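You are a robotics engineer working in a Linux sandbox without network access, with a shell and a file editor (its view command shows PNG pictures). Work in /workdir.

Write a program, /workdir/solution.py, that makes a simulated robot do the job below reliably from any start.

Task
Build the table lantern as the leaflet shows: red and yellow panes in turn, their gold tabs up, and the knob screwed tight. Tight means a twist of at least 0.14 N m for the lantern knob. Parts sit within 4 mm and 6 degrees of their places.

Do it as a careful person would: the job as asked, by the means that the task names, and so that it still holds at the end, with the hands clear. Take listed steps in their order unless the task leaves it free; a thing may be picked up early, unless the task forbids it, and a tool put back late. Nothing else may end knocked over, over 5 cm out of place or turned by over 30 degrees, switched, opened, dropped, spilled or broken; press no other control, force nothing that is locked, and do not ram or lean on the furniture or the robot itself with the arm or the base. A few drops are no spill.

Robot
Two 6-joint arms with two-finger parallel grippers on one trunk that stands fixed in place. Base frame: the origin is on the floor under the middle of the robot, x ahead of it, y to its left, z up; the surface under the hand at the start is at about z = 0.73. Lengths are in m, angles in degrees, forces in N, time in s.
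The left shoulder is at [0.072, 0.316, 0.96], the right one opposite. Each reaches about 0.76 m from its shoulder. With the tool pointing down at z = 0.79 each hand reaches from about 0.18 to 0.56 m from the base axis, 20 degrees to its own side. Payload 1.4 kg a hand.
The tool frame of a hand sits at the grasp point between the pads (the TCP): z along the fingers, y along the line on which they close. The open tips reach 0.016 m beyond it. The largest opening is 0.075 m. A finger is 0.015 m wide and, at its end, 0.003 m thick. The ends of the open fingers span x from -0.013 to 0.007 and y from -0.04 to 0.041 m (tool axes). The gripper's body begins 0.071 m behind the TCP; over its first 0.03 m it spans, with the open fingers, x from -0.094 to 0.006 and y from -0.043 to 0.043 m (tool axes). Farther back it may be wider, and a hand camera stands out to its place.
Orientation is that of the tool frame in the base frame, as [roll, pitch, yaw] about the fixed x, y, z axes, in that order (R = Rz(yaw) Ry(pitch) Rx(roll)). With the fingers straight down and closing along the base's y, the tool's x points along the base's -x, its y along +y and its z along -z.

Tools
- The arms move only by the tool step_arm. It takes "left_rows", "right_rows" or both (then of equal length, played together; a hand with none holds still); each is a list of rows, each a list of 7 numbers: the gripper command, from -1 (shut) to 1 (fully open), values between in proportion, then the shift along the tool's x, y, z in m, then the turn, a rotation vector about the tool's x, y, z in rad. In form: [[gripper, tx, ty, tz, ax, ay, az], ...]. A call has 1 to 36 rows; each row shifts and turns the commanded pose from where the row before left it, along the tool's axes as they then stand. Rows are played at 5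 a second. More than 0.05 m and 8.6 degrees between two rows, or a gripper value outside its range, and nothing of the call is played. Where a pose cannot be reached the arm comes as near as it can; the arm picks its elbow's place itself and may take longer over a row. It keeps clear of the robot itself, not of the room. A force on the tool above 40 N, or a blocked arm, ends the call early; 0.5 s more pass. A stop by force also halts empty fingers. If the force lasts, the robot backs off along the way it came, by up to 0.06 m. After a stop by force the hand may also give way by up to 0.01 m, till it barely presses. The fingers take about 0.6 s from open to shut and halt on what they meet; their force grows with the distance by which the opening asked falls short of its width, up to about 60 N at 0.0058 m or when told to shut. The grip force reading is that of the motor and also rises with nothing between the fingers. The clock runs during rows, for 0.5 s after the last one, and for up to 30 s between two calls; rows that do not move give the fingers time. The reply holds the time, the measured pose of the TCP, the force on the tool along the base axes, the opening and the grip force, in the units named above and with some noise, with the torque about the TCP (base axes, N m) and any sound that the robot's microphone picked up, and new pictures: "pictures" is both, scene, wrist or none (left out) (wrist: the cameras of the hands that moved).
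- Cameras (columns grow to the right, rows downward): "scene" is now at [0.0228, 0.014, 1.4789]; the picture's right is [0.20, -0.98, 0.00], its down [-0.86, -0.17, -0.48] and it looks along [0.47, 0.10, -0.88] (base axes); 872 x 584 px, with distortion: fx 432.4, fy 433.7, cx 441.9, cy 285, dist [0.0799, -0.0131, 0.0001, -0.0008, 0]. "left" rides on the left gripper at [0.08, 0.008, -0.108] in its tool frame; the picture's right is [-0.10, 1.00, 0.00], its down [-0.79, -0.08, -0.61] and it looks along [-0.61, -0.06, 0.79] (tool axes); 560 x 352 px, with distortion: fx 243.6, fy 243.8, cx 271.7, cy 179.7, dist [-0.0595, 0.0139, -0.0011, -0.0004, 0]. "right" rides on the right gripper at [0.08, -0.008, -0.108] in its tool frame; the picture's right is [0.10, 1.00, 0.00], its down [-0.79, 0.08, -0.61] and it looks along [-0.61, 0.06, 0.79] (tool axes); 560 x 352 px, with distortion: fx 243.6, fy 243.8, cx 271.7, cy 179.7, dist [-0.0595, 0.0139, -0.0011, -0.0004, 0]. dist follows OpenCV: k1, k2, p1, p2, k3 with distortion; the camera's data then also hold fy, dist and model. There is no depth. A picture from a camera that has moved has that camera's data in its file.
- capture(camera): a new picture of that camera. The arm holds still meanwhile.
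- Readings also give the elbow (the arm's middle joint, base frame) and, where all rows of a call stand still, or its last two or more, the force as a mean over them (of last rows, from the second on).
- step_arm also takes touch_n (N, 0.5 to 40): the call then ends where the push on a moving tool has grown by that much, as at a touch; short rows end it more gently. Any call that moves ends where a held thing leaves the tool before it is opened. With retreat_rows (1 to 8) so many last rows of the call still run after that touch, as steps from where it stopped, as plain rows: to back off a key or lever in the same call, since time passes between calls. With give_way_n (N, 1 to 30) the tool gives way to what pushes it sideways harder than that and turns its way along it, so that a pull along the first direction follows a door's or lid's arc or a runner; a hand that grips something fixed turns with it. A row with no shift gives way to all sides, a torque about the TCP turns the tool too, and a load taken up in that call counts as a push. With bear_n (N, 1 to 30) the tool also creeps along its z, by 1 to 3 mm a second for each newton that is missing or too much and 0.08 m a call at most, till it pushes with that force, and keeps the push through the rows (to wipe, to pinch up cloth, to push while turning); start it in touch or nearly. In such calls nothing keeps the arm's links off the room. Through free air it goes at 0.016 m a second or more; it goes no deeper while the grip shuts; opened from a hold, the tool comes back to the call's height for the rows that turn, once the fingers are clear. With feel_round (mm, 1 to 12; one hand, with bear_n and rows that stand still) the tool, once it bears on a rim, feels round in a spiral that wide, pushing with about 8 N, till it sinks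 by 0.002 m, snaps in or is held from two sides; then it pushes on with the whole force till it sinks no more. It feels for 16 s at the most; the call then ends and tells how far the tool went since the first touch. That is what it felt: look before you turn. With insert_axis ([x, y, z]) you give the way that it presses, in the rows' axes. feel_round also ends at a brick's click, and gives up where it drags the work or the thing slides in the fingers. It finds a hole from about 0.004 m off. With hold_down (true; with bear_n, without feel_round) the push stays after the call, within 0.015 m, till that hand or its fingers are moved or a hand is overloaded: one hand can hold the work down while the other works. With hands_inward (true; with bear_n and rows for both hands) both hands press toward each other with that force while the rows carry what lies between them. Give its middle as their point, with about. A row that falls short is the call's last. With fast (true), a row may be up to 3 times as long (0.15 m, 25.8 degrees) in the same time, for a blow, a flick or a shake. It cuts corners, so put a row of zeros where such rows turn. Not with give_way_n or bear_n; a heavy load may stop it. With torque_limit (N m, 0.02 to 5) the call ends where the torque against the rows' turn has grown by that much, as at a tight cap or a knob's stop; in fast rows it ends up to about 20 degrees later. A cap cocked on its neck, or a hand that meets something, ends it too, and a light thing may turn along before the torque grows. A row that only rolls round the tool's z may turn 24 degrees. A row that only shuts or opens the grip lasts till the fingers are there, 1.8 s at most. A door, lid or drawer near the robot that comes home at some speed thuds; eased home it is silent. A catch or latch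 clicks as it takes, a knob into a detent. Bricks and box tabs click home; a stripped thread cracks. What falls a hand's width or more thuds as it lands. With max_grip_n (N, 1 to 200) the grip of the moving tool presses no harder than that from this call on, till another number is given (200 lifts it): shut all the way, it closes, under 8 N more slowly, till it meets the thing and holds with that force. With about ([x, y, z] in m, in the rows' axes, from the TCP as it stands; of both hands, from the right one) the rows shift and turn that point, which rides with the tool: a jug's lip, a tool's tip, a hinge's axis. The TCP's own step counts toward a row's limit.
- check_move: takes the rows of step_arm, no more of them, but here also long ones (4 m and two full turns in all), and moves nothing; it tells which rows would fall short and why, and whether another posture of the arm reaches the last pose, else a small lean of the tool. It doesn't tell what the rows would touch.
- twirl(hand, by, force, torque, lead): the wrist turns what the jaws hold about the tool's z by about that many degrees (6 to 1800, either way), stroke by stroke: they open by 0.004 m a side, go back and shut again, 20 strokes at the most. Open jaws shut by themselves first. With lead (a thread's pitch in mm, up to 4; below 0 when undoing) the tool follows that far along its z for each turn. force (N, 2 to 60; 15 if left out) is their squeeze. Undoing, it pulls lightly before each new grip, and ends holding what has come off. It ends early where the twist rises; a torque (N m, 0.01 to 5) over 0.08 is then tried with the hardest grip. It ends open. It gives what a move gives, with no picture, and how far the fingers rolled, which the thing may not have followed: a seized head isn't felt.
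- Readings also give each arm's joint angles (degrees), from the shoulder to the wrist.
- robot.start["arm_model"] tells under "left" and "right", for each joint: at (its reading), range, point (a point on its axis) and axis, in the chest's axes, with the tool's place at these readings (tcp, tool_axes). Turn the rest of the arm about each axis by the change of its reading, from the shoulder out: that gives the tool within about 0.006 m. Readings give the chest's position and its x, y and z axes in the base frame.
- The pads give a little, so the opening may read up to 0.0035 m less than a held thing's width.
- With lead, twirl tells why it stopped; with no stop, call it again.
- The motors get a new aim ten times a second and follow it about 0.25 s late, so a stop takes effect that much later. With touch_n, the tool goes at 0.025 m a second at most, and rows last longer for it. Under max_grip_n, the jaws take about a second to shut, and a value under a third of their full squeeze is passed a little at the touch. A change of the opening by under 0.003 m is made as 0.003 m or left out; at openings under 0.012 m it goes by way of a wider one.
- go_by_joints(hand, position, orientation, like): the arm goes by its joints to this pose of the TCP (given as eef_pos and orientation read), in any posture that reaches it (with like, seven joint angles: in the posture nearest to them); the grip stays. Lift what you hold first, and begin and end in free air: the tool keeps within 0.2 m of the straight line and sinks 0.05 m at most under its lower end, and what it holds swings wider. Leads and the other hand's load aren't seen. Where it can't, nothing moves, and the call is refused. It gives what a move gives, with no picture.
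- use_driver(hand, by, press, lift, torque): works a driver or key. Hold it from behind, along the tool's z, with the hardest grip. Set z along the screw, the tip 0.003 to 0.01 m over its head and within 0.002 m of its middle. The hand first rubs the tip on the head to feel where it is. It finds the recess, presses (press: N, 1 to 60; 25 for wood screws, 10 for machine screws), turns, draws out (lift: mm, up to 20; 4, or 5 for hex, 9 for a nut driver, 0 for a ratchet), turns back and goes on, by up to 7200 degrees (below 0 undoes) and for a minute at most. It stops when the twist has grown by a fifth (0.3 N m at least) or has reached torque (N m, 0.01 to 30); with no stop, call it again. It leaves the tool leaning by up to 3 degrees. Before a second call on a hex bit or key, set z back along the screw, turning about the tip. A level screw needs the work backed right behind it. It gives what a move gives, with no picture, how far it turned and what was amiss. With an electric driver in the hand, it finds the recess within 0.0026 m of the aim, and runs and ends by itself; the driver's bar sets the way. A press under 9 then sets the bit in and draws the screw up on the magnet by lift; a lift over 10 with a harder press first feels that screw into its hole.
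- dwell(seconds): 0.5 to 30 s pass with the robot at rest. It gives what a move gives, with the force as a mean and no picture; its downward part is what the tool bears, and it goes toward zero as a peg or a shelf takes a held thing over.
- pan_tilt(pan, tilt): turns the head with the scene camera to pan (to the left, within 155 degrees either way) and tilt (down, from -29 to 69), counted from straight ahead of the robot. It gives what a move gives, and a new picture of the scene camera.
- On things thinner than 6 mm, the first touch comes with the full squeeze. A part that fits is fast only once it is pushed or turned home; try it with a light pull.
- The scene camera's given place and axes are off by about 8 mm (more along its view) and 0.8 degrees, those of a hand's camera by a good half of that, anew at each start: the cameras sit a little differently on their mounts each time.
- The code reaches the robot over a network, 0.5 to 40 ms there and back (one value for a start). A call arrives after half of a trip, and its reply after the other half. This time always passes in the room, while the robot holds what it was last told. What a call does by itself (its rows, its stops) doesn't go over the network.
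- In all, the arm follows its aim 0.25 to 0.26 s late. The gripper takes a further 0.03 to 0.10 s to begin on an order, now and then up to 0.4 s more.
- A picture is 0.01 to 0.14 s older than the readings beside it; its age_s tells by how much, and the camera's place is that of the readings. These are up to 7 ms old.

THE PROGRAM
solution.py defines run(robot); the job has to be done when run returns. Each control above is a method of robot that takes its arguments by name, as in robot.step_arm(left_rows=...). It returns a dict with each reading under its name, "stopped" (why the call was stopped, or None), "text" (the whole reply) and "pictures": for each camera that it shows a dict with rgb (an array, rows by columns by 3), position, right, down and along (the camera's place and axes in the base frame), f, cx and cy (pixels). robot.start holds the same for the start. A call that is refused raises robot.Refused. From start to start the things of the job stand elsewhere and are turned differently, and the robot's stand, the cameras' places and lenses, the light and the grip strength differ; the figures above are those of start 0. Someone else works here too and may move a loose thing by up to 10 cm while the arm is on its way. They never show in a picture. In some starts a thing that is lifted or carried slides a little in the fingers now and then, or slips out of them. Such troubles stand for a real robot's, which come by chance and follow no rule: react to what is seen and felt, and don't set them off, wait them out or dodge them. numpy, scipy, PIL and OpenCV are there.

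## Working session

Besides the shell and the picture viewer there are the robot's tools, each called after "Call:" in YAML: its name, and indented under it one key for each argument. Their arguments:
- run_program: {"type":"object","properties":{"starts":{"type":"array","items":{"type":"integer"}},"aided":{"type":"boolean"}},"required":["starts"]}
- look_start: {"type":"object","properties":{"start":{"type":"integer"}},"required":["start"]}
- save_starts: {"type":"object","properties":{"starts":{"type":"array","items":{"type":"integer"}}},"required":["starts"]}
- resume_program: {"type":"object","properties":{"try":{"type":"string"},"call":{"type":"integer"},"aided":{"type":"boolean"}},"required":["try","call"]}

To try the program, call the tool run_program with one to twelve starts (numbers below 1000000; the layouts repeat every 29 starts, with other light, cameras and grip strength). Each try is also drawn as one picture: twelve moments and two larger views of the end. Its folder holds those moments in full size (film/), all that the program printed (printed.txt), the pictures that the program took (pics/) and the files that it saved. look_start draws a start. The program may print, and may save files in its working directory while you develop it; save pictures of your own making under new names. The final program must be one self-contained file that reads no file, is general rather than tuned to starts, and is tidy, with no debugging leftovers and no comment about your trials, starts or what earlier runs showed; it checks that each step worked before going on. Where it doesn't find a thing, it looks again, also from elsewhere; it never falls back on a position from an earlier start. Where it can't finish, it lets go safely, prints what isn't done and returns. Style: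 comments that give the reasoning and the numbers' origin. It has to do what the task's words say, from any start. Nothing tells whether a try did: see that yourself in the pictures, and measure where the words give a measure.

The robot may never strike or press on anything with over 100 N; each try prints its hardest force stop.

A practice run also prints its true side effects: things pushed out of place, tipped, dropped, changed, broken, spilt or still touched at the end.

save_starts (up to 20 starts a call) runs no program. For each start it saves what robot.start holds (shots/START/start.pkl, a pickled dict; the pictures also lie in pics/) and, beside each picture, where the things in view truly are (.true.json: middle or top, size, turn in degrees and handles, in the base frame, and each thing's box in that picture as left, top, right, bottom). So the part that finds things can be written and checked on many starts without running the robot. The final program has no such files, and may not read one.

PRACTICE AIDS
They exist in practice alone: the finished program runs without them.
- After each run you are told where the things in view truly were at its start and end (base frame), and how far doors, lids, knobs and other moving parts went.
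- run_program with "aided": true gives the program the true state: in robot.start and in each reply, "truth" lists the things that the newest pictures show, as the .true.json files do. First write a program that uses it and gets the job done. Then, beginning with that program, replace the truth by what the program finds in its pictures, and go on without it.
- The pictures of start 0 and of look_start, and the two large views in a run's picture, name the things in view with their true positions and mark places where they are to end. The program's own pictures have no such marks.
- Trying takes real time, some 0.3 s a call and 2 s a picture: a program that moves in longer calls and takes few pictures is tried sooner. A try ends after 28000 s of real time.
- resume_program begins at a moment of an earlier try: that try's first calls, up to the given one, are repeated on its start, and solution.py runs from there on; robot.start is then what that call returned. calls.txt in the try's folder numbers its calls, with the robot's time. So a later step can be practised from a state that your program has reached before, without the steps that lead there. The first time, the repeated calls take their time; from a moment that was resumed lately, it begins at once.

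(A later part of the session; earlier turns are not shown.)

```bash
cd /workdir; cat src/i_moves.py
```

```text
# ---------------------------------------------------------------- moving

class Moves(Eyes):
    """Brings the hands to true poses, through friction and sag, and clear of all that is known."""

    # Folded over its own base, an arm hides nothing from the head and keeps off the furniture beside it.
    PARK = np.array([45, -40, 115, 80, 0, 0]) * DEG

    def note(self, arm, reply, path=()):
        """Takes in the readings after a move along a path of joint angles."""
        for each in self.arms:
            q = each.linkage.joints(read_pose(reply, each.side))
            each.moved([*path[:-1], q] if each is arm else [q])
            each.gap, each.twist = reply[each.side + '_finger_gap'], reply[each.side + '_wrist_torque'][2]
        thing = self.held(arm)
        if thing and abs(arm.gap - arm.span) > 3.2 * MM:
            thing.lose()
            arm.weight = 0.0
            raise Trouble('the %s slipped out of the fingers' % thing.name)

    def play(self, arm, aims, path=(), **options):
        """Commands joint angles, one set to a row; a step that is too long for a row is split."""
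        rows = []
        for T in arm.linkage.tool(np.array(aims)):
            way = step_between(arm.command, T)
            for left in range(int(max(np.linalg.norm(way[:3]) / 0.048, np.linalg.norm(way[3:]) / (8.4 * DEG))) + 1, 0, -1):
                step = step_between(arm.command, T) / left
                rows.append([float(arm.grip), *step.tolist()])
                arm.command = nudge(arm.command, step)
        for first in range(0, len(rows), 36):
            reply = self.robot.step_arm(**{arm.side + '_rows': rows[first:first + 36]}, **options)
            if reply['stopped'] or 'out of reach' in reply['text']:
                self.note(arm, reply)
                raise Trouble(reply['stopped'] or 'the %s arm fell short' % arm.side)
        self.note(arm, reply, path)

    def follow(self, arm, path):
        """Leads the joints along a list of readings, each by as much as friction and load hold it back.

        A joint that is to stay is aimed at the middle of its friction, where it does not creep.
        Returns how far each joint fell short, and how far it last ran one way.
        """
        anchor, aims, run = arm.q, [], np.zeros(6)
        for q in path:
            step = np.where(np.abs(q - anchor) > 0.07 * DEG, q - anchor, 0)
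            run = np.where(step * run < 0, 0, run) + step
            anchor = anchor + step
            lead = np.where(run > 0, arm.lead[1], np.where(run < 0, arm.lead[0], arm.lead.mean(axis=0)))
            aims.append(np.clip(anchor + lead + arm.weight * arm.sag(q), Linkage.LOW, Linkage.HIGH))
        self.play(arm, aims + aims[-1:], path)
        return anchor - arm.q, run

    def adapt(self, arm, short, run):
        """Learns from how far the joints fell short after a move through free air."""
        sliding = np.abs(run) > 1.0 * DEG
        if self.held(arm):
            sag = arm.sag(arm.q) * sliding
            extra = sag @ short / (sag @ sag + (0.25 * DEG) ** 2)
            arm.weight, short = arm.weight + extra, short - extra * sag
        for way, moved in enumerate([run < 0, run > 0]):
            arm.lead[way] += 0.2 * np.clip(short, -0.4 * DEG, 0.4 * DEG) * (moved & sliding)

    def trace(self, arm, poses):
        """Moves the tool through true poses, of which the first is about the present one."""
        path = arm.joints_for(poses)
        if arm.linkage.room(path[1:]).min() < -1 * DEG:
            raise Trouble('out of reach of the %s arm' % arm.side)
        travel = np.where(np.abs(path[-1] - arm.q) > 0.1 * DEG, np.sign(path[-1] - path[-2]), arm.travel)
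        return self.follow(arm, list(arm.joints_for(poses[1:], travel)))

    def line(self, arm, T, pace=10 * MM, free=True):
        """Moves the tool straight to a true pose, by `pace` a row; not free: it may bear on something."""
        start = arm.world()
        way = gap_between(start, T)
        count = int(max(np.linalg.norm(way[:3]) / pace, np.linalg.norm(way[3:]) / (3 * DEG))) + 1
        outcome = self.trace(arm, np.array([pose(start[:3, 3] + share * way[:3], rot(share * way[3:]) @ start[:3, :3])
                                            for share in np.arange(count + 1) / count]))
        if free:
            self.adapt(arm, *outcome)

    def settle(self, arm, T, points, tolerance):
        """Corrects until points that ride on the tool stand where pose T would put them, mainly sideways.

        A joint that is moved comes to rest some 0.15 degrees off at random, so each correction
        uses only those joints that gain more than they spoil.
        """
        weights, damping, extra = np.array([1, 1, 0.3]), 0.06 ** 2 * len(points), np.zeros(6)
        for attempt in range(12):
            now = apply(arm.world(), points)
            miss = ((apply(T, points) - now) * weights).ravel()
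            if np.abs(miss).max() < tolerance * (1 + 0.08 * attempt):
                return
            _, pivots, axes = arm.linkage.frames(arm.q)
            levers = (np.cross(axes[:, None], now - pivots[:, None]) * weights).reshape(6, -1).T
            options = []
            for used in list(itertools.product([0, 1], repeat=6))[1:]:
                A = levers * used
                step = np.linalg.solve(A.T @ A + damping * np.eye(6), A.T @ miss)
                options.append((np.sum((miss - A @ step) ** 2) + np.sum((0.1 * DEG * A) ** 2) + damping * step @ step, step))
            step = min(options, key=lambda option: option[0])[1]
            sense = np.sign(step)
            step = step + arm.bent(arm.q) - arm.bent(arm.q, np.where(sense, sense, arm.travel))
            step += sense * 0.07 * DEG * (np.abs(step) < 0.07 * DEG)
            before, extra = arm.q, extra * (extra * sense > 0)
            self.follow(arm, [before + step + extra])
            # A joint that stuck is asked for more the next time.
            extra = np.where(np.abs(arm.q - before) < 0.3 * np.abs(step), extra + 0.15 * DEG * sense, 0)

    def relax(self, arm):
        """Takes the strain off the joints where they stand."""
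        self.follow(arm, [arm.q])

    def open_jaws(self, arm, opening):
        grip = 2 * opening / JAW_SPAN - 1
        if grip != arm.grip:
            arm.grip = grip
            self.play(arm, [arm.linkage.joints(arm.command)] * 2)

    def shut_jaws(self, arm, squeeze):
        arm.grip = -1.0
        self.play(arm, [arm.linkage.joints(arm.command)] * 3, max_grip_n=squeeze)

    def sync(self, arm):
        """Makes the robot's commanded pose the present one, which rows then count from."""
        arm.command = arm.linkage.tool(arm.q)
        angles = Rotation.from_matrix(arm.command[:3, :3]).as_euler('xyz', degrees=True)
        self.note(arm, self.robot.go_by_joints(hand=arm.side, position=arm.command[:3, 3].tolist(), orientation=angles.tolist()))

    # ------------------------------------------------------------ finding a way

    def fixtures(self, skip=None):
        """Points on the robot's trunk and on all things at rest."""
        return np.vstack([self.TRUNK.skin, self.skins([thing for thing in self.known() if thing.parent not in self.arms and thing is not skip])])

    def obstacles(self, arm):
        """Points on all that this arm must not touch."""
        other = self.other(arm)
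        return np.vstack([self.fixtures(), self.skins([thing for thing in self.things if thing.parent is other])]
                         + [apply(T, shape.skin) for shape, T in other.bodies()])

    def clearance(self, arm, q, points, gap=None, laden=True):
        """Distance of the arm and its load from the points, the table and the furniture beside it, up to 60 mm."""
        bodies, thing = arm.bodies(q, gap), self.held(arm)
        if thing and laden:
            bodies.append((thing.shape, bodies[0][1] @ thing.T))
        least = 60 * MM
        for shape, T in bodies:
            corners = apply(T, shape.corners)
            low, high = corners.min(axis=0), corners.max(axis=0)
            beside = TABLE_SIZE[1] / 2 + 0.1 - np.abs(corners[:, 1] - self.table[1, 3]).max()
            least = min(least, low[2] - TABLE, beside)
            near = points[((points > low - least) & (points < high + least)).all(axis=1)]
            if len(near):
                least = min(least, shape.distance(apply(inv(T), near)).min())
        return least

    @staticmethod
    def between(arm, a, b):
        """Readings from a to b, at most 25 mm and 5 degrees apart at the tool."""
        T = arm.linkage.tool(np.linspace(a, b, 21))
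        turns = Rotation.from_matrix(T[1:, :3, :3] @ T[:-1, :3, :3].transpose(0, 2, 1)).magnitude()
        count = 20 * max(np.linalg.norm(np.diff(T[:, :3, 3], axis=0), axis=1).max() / (25 * MM), turns.max() / (5 * DEG))
        return list(np.linspace(a, b, int(count) + 2)[1:])

    def route(self, arm, goal):
        """Readings that lead to the goal clear of everything: straight in the joints, or by raised poses."""
        points, ends = self.obstacles(arm), [arm.q, goal]
        margins = [(self.clearance(arm, q, points) - 2 * MM, arm.world(q)[:3, 3]) for q in ends]

        def free(a, b):
            # On the move the tool is up to 15 mm off its way; near the ends the way may be as tight as they are.
            for q in self.between(arm, a, b):
                here = arm.world(q)[:3, 3]
                needed = min(22 * MM, *(margin + 0.1 * np.linalg.norm(here - place) for margin, place in margins))
                if self.clearance(arm, q, points) < needed:
                    return False
            return True

        # Chains of stops grow from both ends in turn, upward at first and ever more at random, until two meet.
        random, trees = np.random.default_rng(0), [[[q]] for q in ends]
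        for attempt in range(300):
            side = attempt % 2
            chain = trees[side][-1]
            for other in sorted(trees[1 - side], key=len)[:4]:
                if free(chain[-1], other[-1]):
                    stops = (other + chain[::-1]) if side else (chain + other[::-1])
                    return [q for a, b in zip(stops, stops[1:]) for q in self.between(arm, a, b) + [b]]
            tree, wild = trees[1 - side], min(1, attempt / 12)
            for _ in range(30):
                chain = tree[random.integers(len(tree))]
                T = arm.world(chain[-1])
                T = pose(T[:3, 3] + random.uniform(0.02, 0.1) * Z + wild * (random.normal(0, 0.04, 3) - 0.02 * X),
                         rot(wild * random.normal(0, 0.15, 3)) @ T[:3, :3])
                q = arm.joints_for(T)
                if arm.linkage.room(q) > 2 * DEG and T[2, 3] < 1.25 and free(chain[-1], q):
                    tree.append(chain + [q])
                    break
        raise Trouble('no free way for the %s arm' % arm.side)

    def travel(self, arm, T):
        q = arm.joints_for(T)
        if arm.linkage.room(q) < -1 * DEG:
            raise Trouble('out of reach of the %s arm' % arm.side)
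        self.adapt(arm, *self.follow(arm, self.route(arm, q)))

    def back_off(self, arm):
        """Lifts the hand straight up, as far as it can, until it and its load are clear of the parts."""
        points = self.fixtures()
        for _ in range(7):
            T = raised(arm.world(), 30 * MM)
            gains = self.clearance(arm, arm.q, points) < 12 * MM and T[2, 3] < 1.08
            if gains and arm.linkage.room(arm.joints_for(T)) > 0:
                self.line(arm, T, 5 * MM, free=False)

    def park(self, arm):
        q = self.PARK * [np.sign(arm.linkage.base[1]), 1, 1, 1, 1, 1]
        if np.abs(arm.q - q).max() > 3 * DEG:
            self.follow(arm, self.route(arm, q))

    # ------------------------------------------------------------ posting a hand's camera

    def watch(self, arm, target, dip, across=None, busy=()):
        """Posts an idle arm where its camera sees a place from about `dip` above; False if it cannot.

        across: a heading that the line of sight should cross; busy: (shape, pose) pairs to keep clear of.
        """
        tools = [arm.world()]
        for facing, slope, distance in itertools.product(AROUND, (-25, -15, -5, 5, 15), np.arange(0.23, 0.5, 0.05)):
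            down = dip + slope * DEG
            sight = np.cos(down) * heading(facing * DEG) - np.sin(down) * Z
            # The camera sees past the fingers best some 18 degrees off the tool's axis.
            tools.append(grasp(target - distance * sight, facing * DEG, 72 * DEG - down) @ pose(-arm.mount[:3, 3]))
        tools = np.array(tools)
        q, cameras = arm.joints_for(tools), tools @ arm.mount
        sights = target - cameras[:, :3, 3]
        # Near is sharp; the elbow should stay over the robot's own platform; staying put saves a move.
        merits = -2 * np.abs(np.linalg.norm(sights, axis=1) - 0.27) - 0.7 * np.abs(np.arcsin(-unit(sights)[:, 2]) - dip)
        merits -= 0.3 * np.maximum(np.sign(arm.linkage.base[1]) * q[:, 0], 0) + 0.3 * np.maximum(-q[:, 1], 0)
        if across is not None:
            merits += np.abs(np.sin(np.arctan2(sights[:, 1], sights[:, 0]) - across))
        x, y, z = apply(inv(cameras[0]), target)
        merits[0] += 0.4 if abs(x) < 0.35 * z and -0.55 * z < y < -0.1 * z and z < 0.5 else -np.inf
        merits[arm.linkage.room(q) < 3 * DEG] = -np.inf
        points = np.vstack([self.obstacles(arm)] + [apply(T, shape.skin) for shape, T in busy])
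        screens = [(thing.shape, thing.world()) for thing in self.known()] + [(self.TRUNK, EYE)]
        for best in np.argsort(-merits)[:np.isfinite(merits).sum()]:
            # What stands within a hand's breadth of the target belongs to the view.
            end, eye = target - 0.13 * unit(sights[best]), cameras[best, :3, 3]
            if any(shape.hides(apply(inv(T), [end]), apply(inv(T), eye), 5 * MM)[0] for shape, T in screens):
                continue
            if self.clearance(arm, q[best], points, JAW_SPAN) > (40 if best else 33) * MM:
                if best:
                    self.travel(arm, tools[best])
                self.open_jaws(arm, JAW_SPAN)
                return True
        return False

    def peer(self, target, across=None):
        """Looks down on a place with the nearest idle hand that can, and checks all that shows."""
        for arm in sorted(self.arms, key=lambda arm: np.linalg.norm(arm.linkage.base - target)):
            if not self.held(arm) and self.watch(arm, target, 55 * DEG, across):
                view = self.picture(arm.camera)
                self.survey(view, arm.camera)
                return view, arm.camera
        return None
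```

```bash
cd /workdir; cat src/j_hands.py
```

```text
# ---------------------------------------------------------------- taking, fitting and setting down

# hold: the tool's pose in the part's frame; goal: which of the goals on offer.
Plan = namedtuple('Plan', 'arm grip hold goal')


class Hands(Moves):
    """Picks parts up and brings them into their seats or onto the table."""

    # The corners of the hand that come nearest to the table: fingertips, body, camera.
    KEEL = mm((6, 0, 15), (-7, 0, 15), (-94, 0, -65), (92, 0, -95), (111, 0, -120))
    HOVER = 70 * MM         # the look before a grasp is from this high, where the fingers clear a post's top
    LEAD_IN = 15 * MM       # a part is brought to this height over its first touch

    # ------------------------------------------------------------ choosing how

    def ease(self, arm, grip, poses, heights):
        """How well an arm can have each hold on a part at these poses and heights, in radians; -inf: not at all."""
        tools = poses[..., None, :, :] @ grip.holds
        true = inv(arm.shift()) @ tools
        room = np.min([arm.linkage.room(arm.linkage.joints(raised(true, h)) - arm.errors[0]) for h in heights], axis=0)
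        lowest = (tools[..., 2, :3] @ self.KEEL.T).min(axis=-1) + tools[..., 2, 3] + heights[0]
        able = (room > 2 * DEG) & (lowest > TABLE + 1.5 * MM) & (np.abs(tools[..., 2, 1]) < 0.3)
        lean = np.abs(np.arccos(-tools[..., 2, 2].clip(-1, 1)) - grip.tilt * DEG)
        return np.where(able, np.minimum(room, 15 * DEG) + 0.1 * room - 0.25 * lean, -np.inf)

    def ways(self, thing, T):
        """(arm, grip, ease of each hold) for taking a thing that stands at T (... x 4 x 4, all upright or all lying)."""
        grips = thing.kind.grips if T[..., 2, 2].mean() > 0.7 else thing.kind.side_grips
        return [(arm, grip, self.ease(arm, grip, T, (0, self.HOVER))) for arm in self.arms for grip in grips]

    def present_ways(self, thing):
        """The ways to take a thing as it stands now; a thing in the hand stays there."""
        if thing.parent in self.arms:
            return [(thing.parent, thing.parent.holding._replace(holds=inv(thing.T)[None]), np.array([20 * DEG]))]
        return self.ways(thing, thing.world())

    def heights(self, thing):
        """The heights over its seat at which a part must be within reach."""
        joint = thing.kind.joint
        return np.linspace(joint.rest, joint.entry + self.LEAD_IN, 3)

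    def prospect(self, ways, goals, heights):
        """The ease of the best way to one of the goals, by reach alone."""
        return np.max([np.minimum(take, self.ease(arm, grip, goals, heights).max(axis=-2)).max(axis=-1)
                       for arm, grip, take in ways], axis=0)

    def choose(self, thing, goals, heights, worth=0):
        """The plan that leaves the joints most room and the hand clear at both ends, or None."""
        options = []
        for arm, grip, take in self.present_ways(thing):
            put = self.ease(arm, grip, goals, heights)
            merits = np.minimum(take, put) + 0.3 * (take + put) + np.reshape(worth, (-1, 1))
            options += [(merits[goal, hold], Plan(arm, grip, grip.holds[hold], goal)) for goal, hold in np.argwhere(np.isfinite(merits))]
        points, rooms = self.fixtures(thing), {}

        def room(plan, T, heights):
            tool = T @ plan.hold
            key = (plan.arm, plan.grip.opening, heights[-1], (tool.round(3) + 0.0).tobytes())
            if key not in rooms:
                rooms[key] = min(self.clearance(plan.arm, plan.arm.joints_for(raised(tool, h)), points, plan.grip.opening, False)
                                 for h in heights)
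            return rooms[key]

        # Up to 8 mm, each millimetre of room for the hand counts like a degree and a half of the joints'.
        best, best_merit = None, -np.inf
        for merit, plan in sorted(options, key=lambda option: -option[0]):
            if merit < best_merit or len(rooms) > 1200:
                break
            at_take = 8 * MM if thing.parent is plan.arm else room(plan, thing.world(), np.linspace(0, self.HOVER, 3))
            if at_take > 0.5 * MM:
                both = np.minimum([at_take, room(plan, goals[plan.goal], heights)], 8 * MM)
                merit -= 1.5 * DEG * (16 - both.sum() / MM)
                if both.min() > 0.5 * MM and merit > best_merit:
                    best, best_merit = plan, merit
        return best

    def free_poses(self, thing, rest, step, turns):
        """Poses in which a thing can rest on the table clear of all others, with these headings."""
        corners = apply(rest, thing.shape.corners)
        places = self.grid(step, 0)
        poses = np.array([pose(place, turn * Z) for place in places[places[:, 0] < 0.62] for turn in turns])
        others = self.fixtures(thing)
        rim = corners[ConvexHull(corners[:, :2]).vertices]
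        rim = np.vstack([rim, (rim + np.roll(rim, 1, axis=0)) / 2, rim / 2])
        rims = rim @ poses[:, :3, :3].transpose(0, 2, 1) + poses[:, None, :3, 3]
        clear = cKDTree(others[others[:, 2] < TABLE + 0.2, :2]).query(rims[..., :2], distance_upper_bound=0.02)[0].min(axis=1) > 15 * MM
        on_top = (np.abs(apply(inv(self.table), rims)[..., :2]) < TABLE_SIZE / 2 - 10 * MM).all(axis=(1, 2))
        return poses[clear & on_top] @ rest

    # ------------------------------------------------------------ doing it

    def marks(self):
        """The large things at rest, by which the cameras keep their bearings."""
        return [thing for thing in self.things[:6] if thing.parent not in self.arms]

    def confirm(self, cameras, things):
        """Looks at the things and at the large ones around; one that is not there ends the step."""
        seen = self.look(cameras, [mark for mark in self.marks() if mark not in things] + things)
        for thing in things:
            if seen[thing] is False:
                raise Trouble('the %s is not where it was' % thing.name)
        return seen

    def inspect(self, arm, things):
        """Looks with the hand's own camera, which cannot judge distance well, and with the two others across it."""
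        return self.confirm([self.other(arm).camera, arm.camera, self.head], things)

    def post(self, arm, thing, hold, poses, heights):
        """Posts the other arm clear of this one's work at the poses, where it sees the last from the side."""
        stops = [raised(T, h) for T in poses for h in (0, heights[-1], self.HOVER)]
        busy = [body for T in stops for body in arm.bodies(arm.joints_for(T @ hold), 60 * MM) + [(thing.shape, T)]]
        target = poses[-1][:3, 3] + (heights[1] + 0.03) * Z
        return self.watch(self.other(arm), target, 25 * DEG, yaw_of(poses[-1] @ hold), busy)

    def fetch(self, thing, plan, goal, heights):
        """Takes a thing, unless it is in the hand, and holds it over the goal, with the other hand looking on."""
        arm = plan.arm
        posted = self.post(arm, thing, plan.hold, [thing.world(), goal], heights)
        if not posted:
            self.park(self.other(arm))
        if thing.parent is not arm:
            self.take(thing, plan)
        self.travel(arm, raised(goal, heights[-1]) @ inv(thing.T))
        if not posted:
            self.post(arm, thing, plan.hold, [goal], heights)

    def take(self, thing, plan):
        arm, grip, hold, _ = plan
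        holder = [thing.parent] if thing.parent else []
        self.open_jaws(arm, grip.opening)
        self.travel(arm, raised(thing.world() @ hold, self.HOVER))
        self.confirm([arm.camera], holder + [thing])
        self.line(arm, raised(thing.world() @ hold, 25 * MM))
        if not self.confirm([arm.camera], holder + [thing])[thing]:
            raise Trouble('the %s does not show clearly' % thing.name)
        self.line(arm, thing.world() @ hold, 5 * MM)
        self.settle(arm, thing.world() @ hold, mm((0, -20, 8), (0, 20, 8)), 1.2 * MM)
        self.relax(arm)
        self.shut_jaws(arm, grip.squeeze)
        # The pads give about a millimetre.
        if abs(arm.gap + 1.2 * MM - grip.width) > 3 * MM:
            self.open_jaws(arm, grip.opening)
            raise Trouble('the fingers did not close on the %s' % thing.name)
        rise = thing.kind.joint.entry + self.LEAD_IN if thing.parent in self.family(self.foot) else thing.kind.rise
        thing.haunts = [(thing.parent, thing.T)] if thing.parent else []
        # The pads centre the thing and square it to themselves; it stays free to pivot between them.
        pads = inv(thing.world()) @ arm.world() @ PAD
        thing.pass_to(arm, doubt([.5, 1, .5], [1, 1.5, 1], pads), doubt([3, .5, 3], [1.5, 7, 1.5], pads))
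        thing.T[1, 3] -= apply(thing.T @ hold, PAD[:3, 3])[1]
        arm.holding, arm.span, arm.weight = grip, arm.gap, thing.kind.weight
        self.line(arm, raised(arm.world(), rise), 4 * MM)

    def let_go(self, arm):
        """Opens the hand on a thing that already counts as resting, and lifts it clear."""
        arm.weight = 0.0
        self.relax(arm)
        self.open_jaws(arm, arm.holding.opening)
        self.line(arm, raised(arm.world(), 30 * MM), 5 * MM)
        self.back_off(arm)

    def put_down(self, thing, goal):
        arm = thing.parent
        self.inspect(arm, [thing])
        # Aimed a little under the table, the soft arm gives the load up to it.
        self.line(arm, raised(goal, -1 * MM - 0.4 * MM * arm.weight) @ inv(thing.T), 3 * MM, free=False)
        thing.lay(pose([*thing.world()[:2, 3], goal[2, 3]], goal[:3, :3]), 3, 3)
        self.let_go(arm)
        self.inspect(arm, [thing])

    def sink(self, thing, base, seat):
        """Lowers a part toward its seat as long as it goes; True if it gets there.

        Pressed hard onto a rim, a leaning tool skids off. So each step asks for little more than the
        part has reached, and only the middle of a long way, where it is guided, is gone in strides.
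        """
        arm, joint = thing.parent, thing.kind.joint

        def height():
            return (inv(base.world() @ seat) @ thing.world())[2, 3]

        while height() > joint.rest + 1 * MM:
            before = height()
            stride = np.clip(min(2 * (joint.entry - before), before - 16 * MM), 6 * MM, 40 * MM)
            aim = max(min(before, joint.entry) - stride, joint.rest - 1.5 * MM)
            self.line(arm, raised(base.world() @ seat, aim) @ inv(thing.T), max(2 * MM, stride / 8), free=False)
            if height() > min(before, joint.entry) - 0.4 * (min(before, joint.entry) - aim):
                break
        return height() < joint.rest + 2.5 * MM

    def insert(self, thing, base, seat):
        """Brings a held part into its seat on the base, and lets go once the cameras see it there."""
        arm, joint = thing.parent, thing.kind.joint

        def tool(height):
            return raised(base.world() @ seat, height) @ inv(thing.T)

        thing.haunts = thing.haunts[:1] + [(base, seat)]
        self.inspect(arm, [base, thing])
        # The cameras are least sure along the hand's line of sight, so a miss is followed by tries along it.
        for offset in mm(0, 0, 1.3, -1.3, 2.5, -2.5):
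            self.line(arm, tool(joint.entry + 5 * MM), 4 * MM)
            self.inspect(arm, [base, thing])
            self.settle(arm, pose(offset * heading(yaw_of(arm.world()))) @ tool(joint.entry + 3 * MM),
                        apply(thing.T, joint.points), joint.tolerance)
            for _ in range(2):
                if not self.sink(thing, base, seat):
                    break
                # A part that is pushed up in the fingers lets the hand sink all the same.
                self.inspect(arm, [base, thing])
                if (inv(base.world() @ seat) @ thing.world())[2, 3] < joint.rest + 2.5 * MM:
                    thing.seat(base, seat)
                    self.let_go(arm)
                    self.inspect(arm, [base, thing])
                    return
            self.belief.loosen(thing.block, 0.1 * thing.slip)
        raise Trouble('the %s does not go into its seat' % thing.name)
```

```bash
cd /workdir; cat src/k_job.py
```

```text
# ---------------------------------------------------------------- the job

class Job(Hands):
    """The leaflet's steps: foot, candle, six posts, crown, six panes in turn, roof, knob."""

    BOSS = 86.5 * MM        # on the roof: where the knob comes home
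    TURNING = Grip(grasps(mm(0, 0, 11.5), [0], [35]), 28 * MM, 38 * MM, 20, 35)
    SWINGS = np.arange(63, -64, -7) * DEG       # a stroke, clockwise from above: the thread is right-handed

    def __init__(self, robot):
        super().__init__(robot)
        self.stages = [[self.candle], self.posts, [self.crown], self.panes, [self.roof], [self.knob]]
        self.idle_twists = [0.1]        # N m: the wrist's friction, as read while the knob runs free
        self.tight = False

    # ------------------------------------------------------------ seats

    def seats(self, part):
        """What a part sits on, and its seats there (seats x the turns in which it fits each)."""
        base, places, count = {
            'candle': (self.foot, [pose(FLOOR * Z)], 24),
            'post': (self.foot, raised(np.array(SOCKETS), FLOOR), 24),
            'crown': (self.foot, [pose((FLOOR + POST - PEG) * Z)], 6),
            'pane': (self.crown, raised(np.array(SLOTS), PEG - POST), 2),
            'roof': (self.crown, [pose(4 * MM * Z)], 6),
            'knob': (self.roof, [pose(92 * MM * Z)], 24)}[part.name]
        return base, np.array(places)[:, None] @ spins(count)

    def seat_of(self, part):
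        """Which seat a part is seen to sit in, well within the task's 4 mm and 6 degrees, or None."""
        base, seats = self.seats(part)
        for index, turns in enumerate(seats if part.parent is base and not part.lost else []):
            for seat in turns:
                step = step_between(seat, part.T)
                if np.linalg.norm(step[:3]) < 3 * MM and np.linalg.norm(step[3:5 + bool(part.kind.period)]) < 4.5 * DEG:
                    return index
        return None

    def is_yellow(self, pane):
        """Green over red is about 0.25 on a red pane and 0.7 on a yellow one."""
        for _ in range(2):
            if not pane.tints and pane in self.known():
                self.peer(apply(pane.world(), 100 * MM * Z), yaw_of(pane.world()))
        if not pane.tints:
            raise Trouble("a pane's colour does not show")
        return np.median(pane.tints) > 0.45

    def choices(self, parts):
        """(part, seat) pairs still to do, the best first.

        The hand's camera hangs low behind the fingers, so it takes the nearest parts first and fills the farthest seats first.
        """
        base, seats = self.seats(parts[0])
        taken = {part.fitted - 1: part for part in parts if part.fitted}
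        loose = [part for part in parts if not part.fitted]
        arm = min(self.arms, key=lambda arm: np.linalg.norm(arm.linkage.base - loose[0].world()[:3, 3]))
        loose.sort(key=lambda part: (part.parent not in self.arms, part.parent is not base,
                                     np.linalg.norm(part.world()[:2, 3] - arm.linkage.base[:2])))
        free = sorted(set(range(len(seats))) - set(taken),
                      key=lambda k: -np.linalg.norm((base.world() @ seats[k, 0])[:2, 3] - arm.linkage.base[:2]))
        pairs = [(part, k) for k in free for part in loose]
        if parts is self.panes:
            yellow = {pane: self.is_yellow(pane) for pane in parts}
            ease = {(pane, k): max(-1, self.prospect(self.present_ways(pane), base.world() @ seats[k], self.heights(pane))) for pane, k in pairs}
            orders = [list(zip(loose, order)) for order in itertools.permutations(free)]
            orders = [order for order in orders
                      if len({yellow[pane] ^ k % 2 for pane, k in order + [(pane, k) for k, pane in taken.items()]}) == 1]
            if not orders:
                raise Trouble('the panes do not show as three red and three yellow')
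            orders.sort(key=lambda order: sorted(ease[pair] for pair in order), reverse=True)
            pairs = list(dict.fromkeys(pair for order in orders for pair in order))
        # A part in the hand, or one that hangs on the lantern, comes before all others.
        urgent = loose[0].parent in self.arms or loose[0].parent is base
        return [(part, k) for part, k in pairs if part is loose[0] or not urgent]

    # ------------------------------------------------------------ the steps

    def get_ready(self):
        """Finds everything with the head, then lets each hand's camera learn where its arm truly is."""
        self.survey(self.find_table(), self.head)
        self.seek(self.foot)
        for arm, thing in [(self.left, self.rack), (self.right, self.crown)]:
            for target in [self.foot, thing] if thing in self.known() else [self.foot]:
                if self.watch(arm, target.world()[:3, 3] + 0.05 * Z, 55 * DEG):
                    self.survey(self.picture(arm.camera), arm.camera)
            self.park(arm)
        for thing in self.things:
            if thing is not self.leaflet:
                self.seek(thing)

    def convenience(self, feet):
        """For each pose of the foot, the ease of the hardest thing to be done on it."""
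        places = {self.foot: feet}
        eases = []
        for parts in self.stages:
            base, seats = self.seats(parts[0])
            goals = places[base][:, None, None] @ seats
            places[parts[0]] = goals[:, 0, 0]
            if parts[0] is self.knob:
                eases.append(np.max([self.stroke(arm, goals[:, 0, 0, :3, 3])[1] for arm in self.arms], axis=0))
                continue
            ways = [(arm, grip, take.max(axis=0)) for arm, grip, take in self.ways(parts[0], np.array([part.world() for part in parts]))]
            if not parts[0].kind.period:        # round parts: one turn in the seat stands for all, with any heading of the hand
                goals = goals[:, :, :1]
                ways = [(arm, grip, take.max()) for arm, grip, take in ways]
            eases.append(self.prospect(ways, goals, self.heights(parts[0])[::2]).min(axis=1))
        return np.maximum(eases, -10 * DEG).min(axis=0)

    def place_foot(self):
        """Where the lantern would stand out of easy reach, its foot is first set nearer, by as little as will do."""
        foot = self.foot
        self.seek(foot)
        now = -np.inf if foot.parent else self.convenience(foot.world()[None])[0]
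        if now > 3 * DEG:
            return
        goals = self.free_poses(foot, EYE, 15 * MM, yaw_of(foot.world()) + np.array([-15, 0, 15]) * DEG)
        shifts = np.linalg.norm(goals[:, :2, 3] - foot.world()[:2, 3], axis=1)
        goals, shifts = goals[shifts < 0.18], shifts[shifts < 0.18]
        worth = np.minimum(self.convenience(goals), 8 * DEG)
        plan = self.choose(foot, goals, (0, 25 * MM), np.where(worth > now + 1.5 * DEG, 10 * (worth - 0.3 * shifts), -np.inf))
        if plan:
            self.fetch(foot, plan, goals[plan.goal], (0, 25 * MM))
            self.put_down(foot, goals[plan.goal])

    def shunt(self, part, goals=None):
        """Lays a part on the table, where given so that it can next be brought to one of the goals."""
        options = []
        for rest in part.kind.rests:
            upright = tilt_of(rest) < 1 * DEG
            turns = np.arange(0, part.kind.period or 1 if upright else 360, 20) * DEG
            poses = self.free_poses(part, rest, 40 * MM, turns)
            worth = -0.5 * np.linalg.norm(poses[:, :2, 3] - part.world()[:2, 3], axis=1)
            if goals is not None and len(poses):
                worth += 2 * np.maximum(self.prospect(self.ways(part, poses), goals, self.heights(part)), -30 * DEG)
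            options.append((poses, worth))
        poses, worth = map(np.concatenate, zip(*options))
        plan = self.choose(part, poses, (0, 25 * MM), worth)
        if not plan:
            raise Trouble('no hand can handle the %s where it is' % part.name)
        self.fetch(part, plan, poses[plan.goal], (0, 25 * MM))
        self.put_down(part, poses[plan.goal])

    def add_one(self, parts):
        """Fits one more of these parts."""
        self.survey(self.picture(self.head), self.head)
        base, seats = self.seats(parts[0])
        for thing in [base] + parts:
            self.seek(thing)
        if self.count_in(parts):
            return
        for _ in range(3):
            for part in parts:
                if tilt_of(part.world()) > 45 * DEG and not part.parent:
                    # Which end of a lying part is which shows only from near.
                    picture = self.peer(apply(part.world(), part.shape.corners.mean(axis=0)))
                    if picture and not self.find(*picture, part):
                        raise Trouble('the %s does not show from near' % part.name)
            choices = self.choices(parts)
            for part, k in choices:
                goals = base.world() @ seats[k]
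                plan = self.choose(part, goals, self.heights(part))
                if plan:
                    self.fetch(part, plan, goals[plan.goal], self.heights(part))
                    self.insert(part, base, seats[k, plan.goal])
                    if not self.count_in([part]):
                        raise Trouble('the %s does not sit right' % part.name)
                    return
            part, k = choices[0]
            self.shunt(part, base.world() @ seats[k])
        raise Trouble('the %s cannot be brought within reach of its seat' % part.name)

    def count_in(self, parts):
        """Ticks off those that are newly seen in their seats; True if there are any."""
        newly = [part for part in parts if not part.fitted and self.seat_of(part) is not None]
        for part in newly:
            part.fitted = 1 + self.seat_of(part)
        if self.roof in newly:
            # From here on only the stud matters, and the whole roof's outline would place it a millimetre off.
            self.roof.shape = roof_shape(whole=False)
            self.belief.loosen(self.roof.block, doubt([1, 1, 0.5], 0))
        return bool(newly)

    # ------------------------------------------------------------ screwing the knob down

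    def stroke(self, arm, centres):
        """For a knob at these places: the heading in the middle of a stroke, and the ease of that stroke."""
        out = np.arctan2(centres[:, 1] - arm.linkage.base[1], centres[:, 0] - arm.linkage.base[0])
        stops = [(0, swing) for swing in self.SWINGS[::3]] + [(KINDS['knob'].rise, 0)]
        knobs = np.array([[pose(centre + height * Z, (middle + swing) * Z) for height, swing in stops] for centre, middle in zip(centres, out)])
        return out, self.ease(arm, self.TURNING, knobs, [0]).min(axis=(1, 2))

    def screw(self):
        """Turns the knob stroke by stroke. The hand cannot point straight down this high, so it leans and swings round."""
        knob, hold = self.knob, self.TURNING.holds[0]
        arm = max(self.arms, key=lambda arm: self.stroke(arm, knob.world()[None, :3, 3])[1][0])
        middle, = self.stroke(arm, knob.world()[None, :3, 3])[0]
        at, lead = len(self.SWINGS) // 2, np.zeros(3)

        def tools(shift=0 * Z):
            return np.array([pose(knob.world()[:3, 3] + shift, (middle + swing) * Z) @ hold for swing in self.SWINGS])

        self.park(self.other(arm))
        self.open_jaws(arm, 50 * MM)
        self.travel(arm, tools(knob.kind.rise * Z)[at])
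        self.confirm([arm.camera, self.head], [self.roof, knob])
        self.line(arm, tools()[at], 5 * MM)
        for _ in range(40):
            # The swing back ends off by much the same each time.
            self.trace(arm, tools(lead)[at::-1])
            lead -= 0.6 * (arm.world() @ inv(hold) - knob.world())[:3, 3]
            self.belief.loosen(knob.block, doubt([.1, .1, .4], 0))
            self.confirm([arm.camera], [self.roof, knob])
            self.settle(arm, tools()[0], PAD[None, :3, 3], 1.5 * MM)
            # Until the thread has taken, the hand bears down a little.
            proud = knob.T[2, 3] - self.BOSS
            at = self.turn(arm, tools(-1 * MM * (proud > 4.3 * MM) * Z), proud < 1.2 * MM)
            self.relax(arm)
            self.open_jaws(arm, self.TURNING.opening)
            if self.tight:
                self.trace(arm, tools()[np.linspace(at, len(self.SWINGS) // 2, 10).round().astype(int)])
                self.line(arm, raised(arm.world(), knob.kind.rise), 5 * MM)
                return
        raise Trouble('the knob does not come tight')

    def turn(self, arm, path, firm):
        """Grips the knob and leads the hand along the path until the knob is tight; returns how far it got.

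        A light grip lets the knob centre itself, but at 0.0075 N m for each newton it would slip before
        the knob is tight. So near the end the grip is firm, and the twist is felt every few degrees.
        """
        self.shut_jaws(arm, 45 if firm else self.TURNING.squeeze)
        if abs(arm.gap + 1.2 * MM - self.TURNING.width) > 3 * MM:
            raise Trouble('the fingers did not close on the knob')
        at, strain = 0, 0.0
        while at < len(path) - 1 and not self.tight:
            stretch = path[at:at + (3 if firm else 10)]
            self.trace(arm, stretch)
            at += len(stretch) - 1
            before, strain = strain, arm.twist - np.median(self.idle_twists)
            self.tight = firm and (strain > 0.27 or min(before, strain) > 0.17)
            if not firm:
                self.idle_twists.append(arm.twist)
                if strain > 0.08:
                    firm = True
                    self.shut_jaws(arm, 45)
        return at

    # ------------------------------------------------------------ when something goes wrong

    def seek(self, thing):
        """Looks for a lost thing with the hands' cameras all over the table, beginning where it was last."""
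        places = self.grid(0.2, 0.1)
        for place in sorted(places[places[:, 0] < 0.75], key=lambda place: np.linalg.norm(place - thing.world()[:3, 3])):
            if thing in self.known():
                return
            self.peer(place)
        if thing not in self.known():
            raise Trouble('the %s is nowhere to be seen' % thing.name)

    def withdraw(self):
        """Brings both arms to rest from wherever a step has left them."""
        for arm in self.arms:
            self.sync(arm)
            if arm.grip == -1 and not self.held(arm):
                self.open_jaws(arm, min(arm.gap + 12 * MM, JAW_SPAN))
            self.back_off(arm)
        for arm in sorted(self.arms, key=lambda arm: abs(arm.world()[1, 3])):
            self.park(arm)

    def recover(self):
        """Clears the head's view and takes stock; what is not where it was counts as lost until it is found."""
        self.withdraw()
        view = self.picture(self.head)
        self.survey(view, self.head)
        for thing in self.known():
            if not thing.fitted and not thing.parent in self.arms and self.locate([(self.head, view)], thing) is False:
                thing.lose()

    def attempt(self, step, *arguments):
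        """Does a step, taking stock and trying again up to four times."""
        for tries in range(5):
            try:
                if tries:
                    self.recover()
                return step(*arguments)
            except (Trouble, self.robot.Refused) as trouble:
                print('Trouble:', trouble)
        raise Trouble('a step failed five times')

    def build(self):
        for arm in self.arms:
            self.see_fingers(arm, View(self.robot.start['pictures'][arm.side]))
        self.attempt(self.withdraw)
        self.attempt(self.get_ready)
        self.attempt(self.place_foot)
        for parts in self.stages:
            while not all(part.fitted for part in parts):
                self.attempt(self.add_one, parts)
        self.attempt(self.screw)

    def finish(self):
        """Lays down whatever is still in a hand, and parks."""
        for arm in self.arms:
            if self.held(arm):
                self.shunt(self.held(arm))
        self.withdraw()

    def undone(self):
        names = [part.name for parts in self.stages for part in parts if not part.fitted]
        return ['fit %d x %s' % (names.count(name), name) for name in dict.fromkeys(names)] + ['screw the knob tight'] * (not self.tight)


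def run(robot):
    job = Job(robot)
    for task in (job.build, lambda: job.attempt(job.finish)):
        try:
            task()
        except Trouble as trouble:
            print('Giving up:', trouble)
    print('Not done: ' + ', '.join(job.undone()) if job.undone() else 'The lantern is built and its knob is tight.')
```

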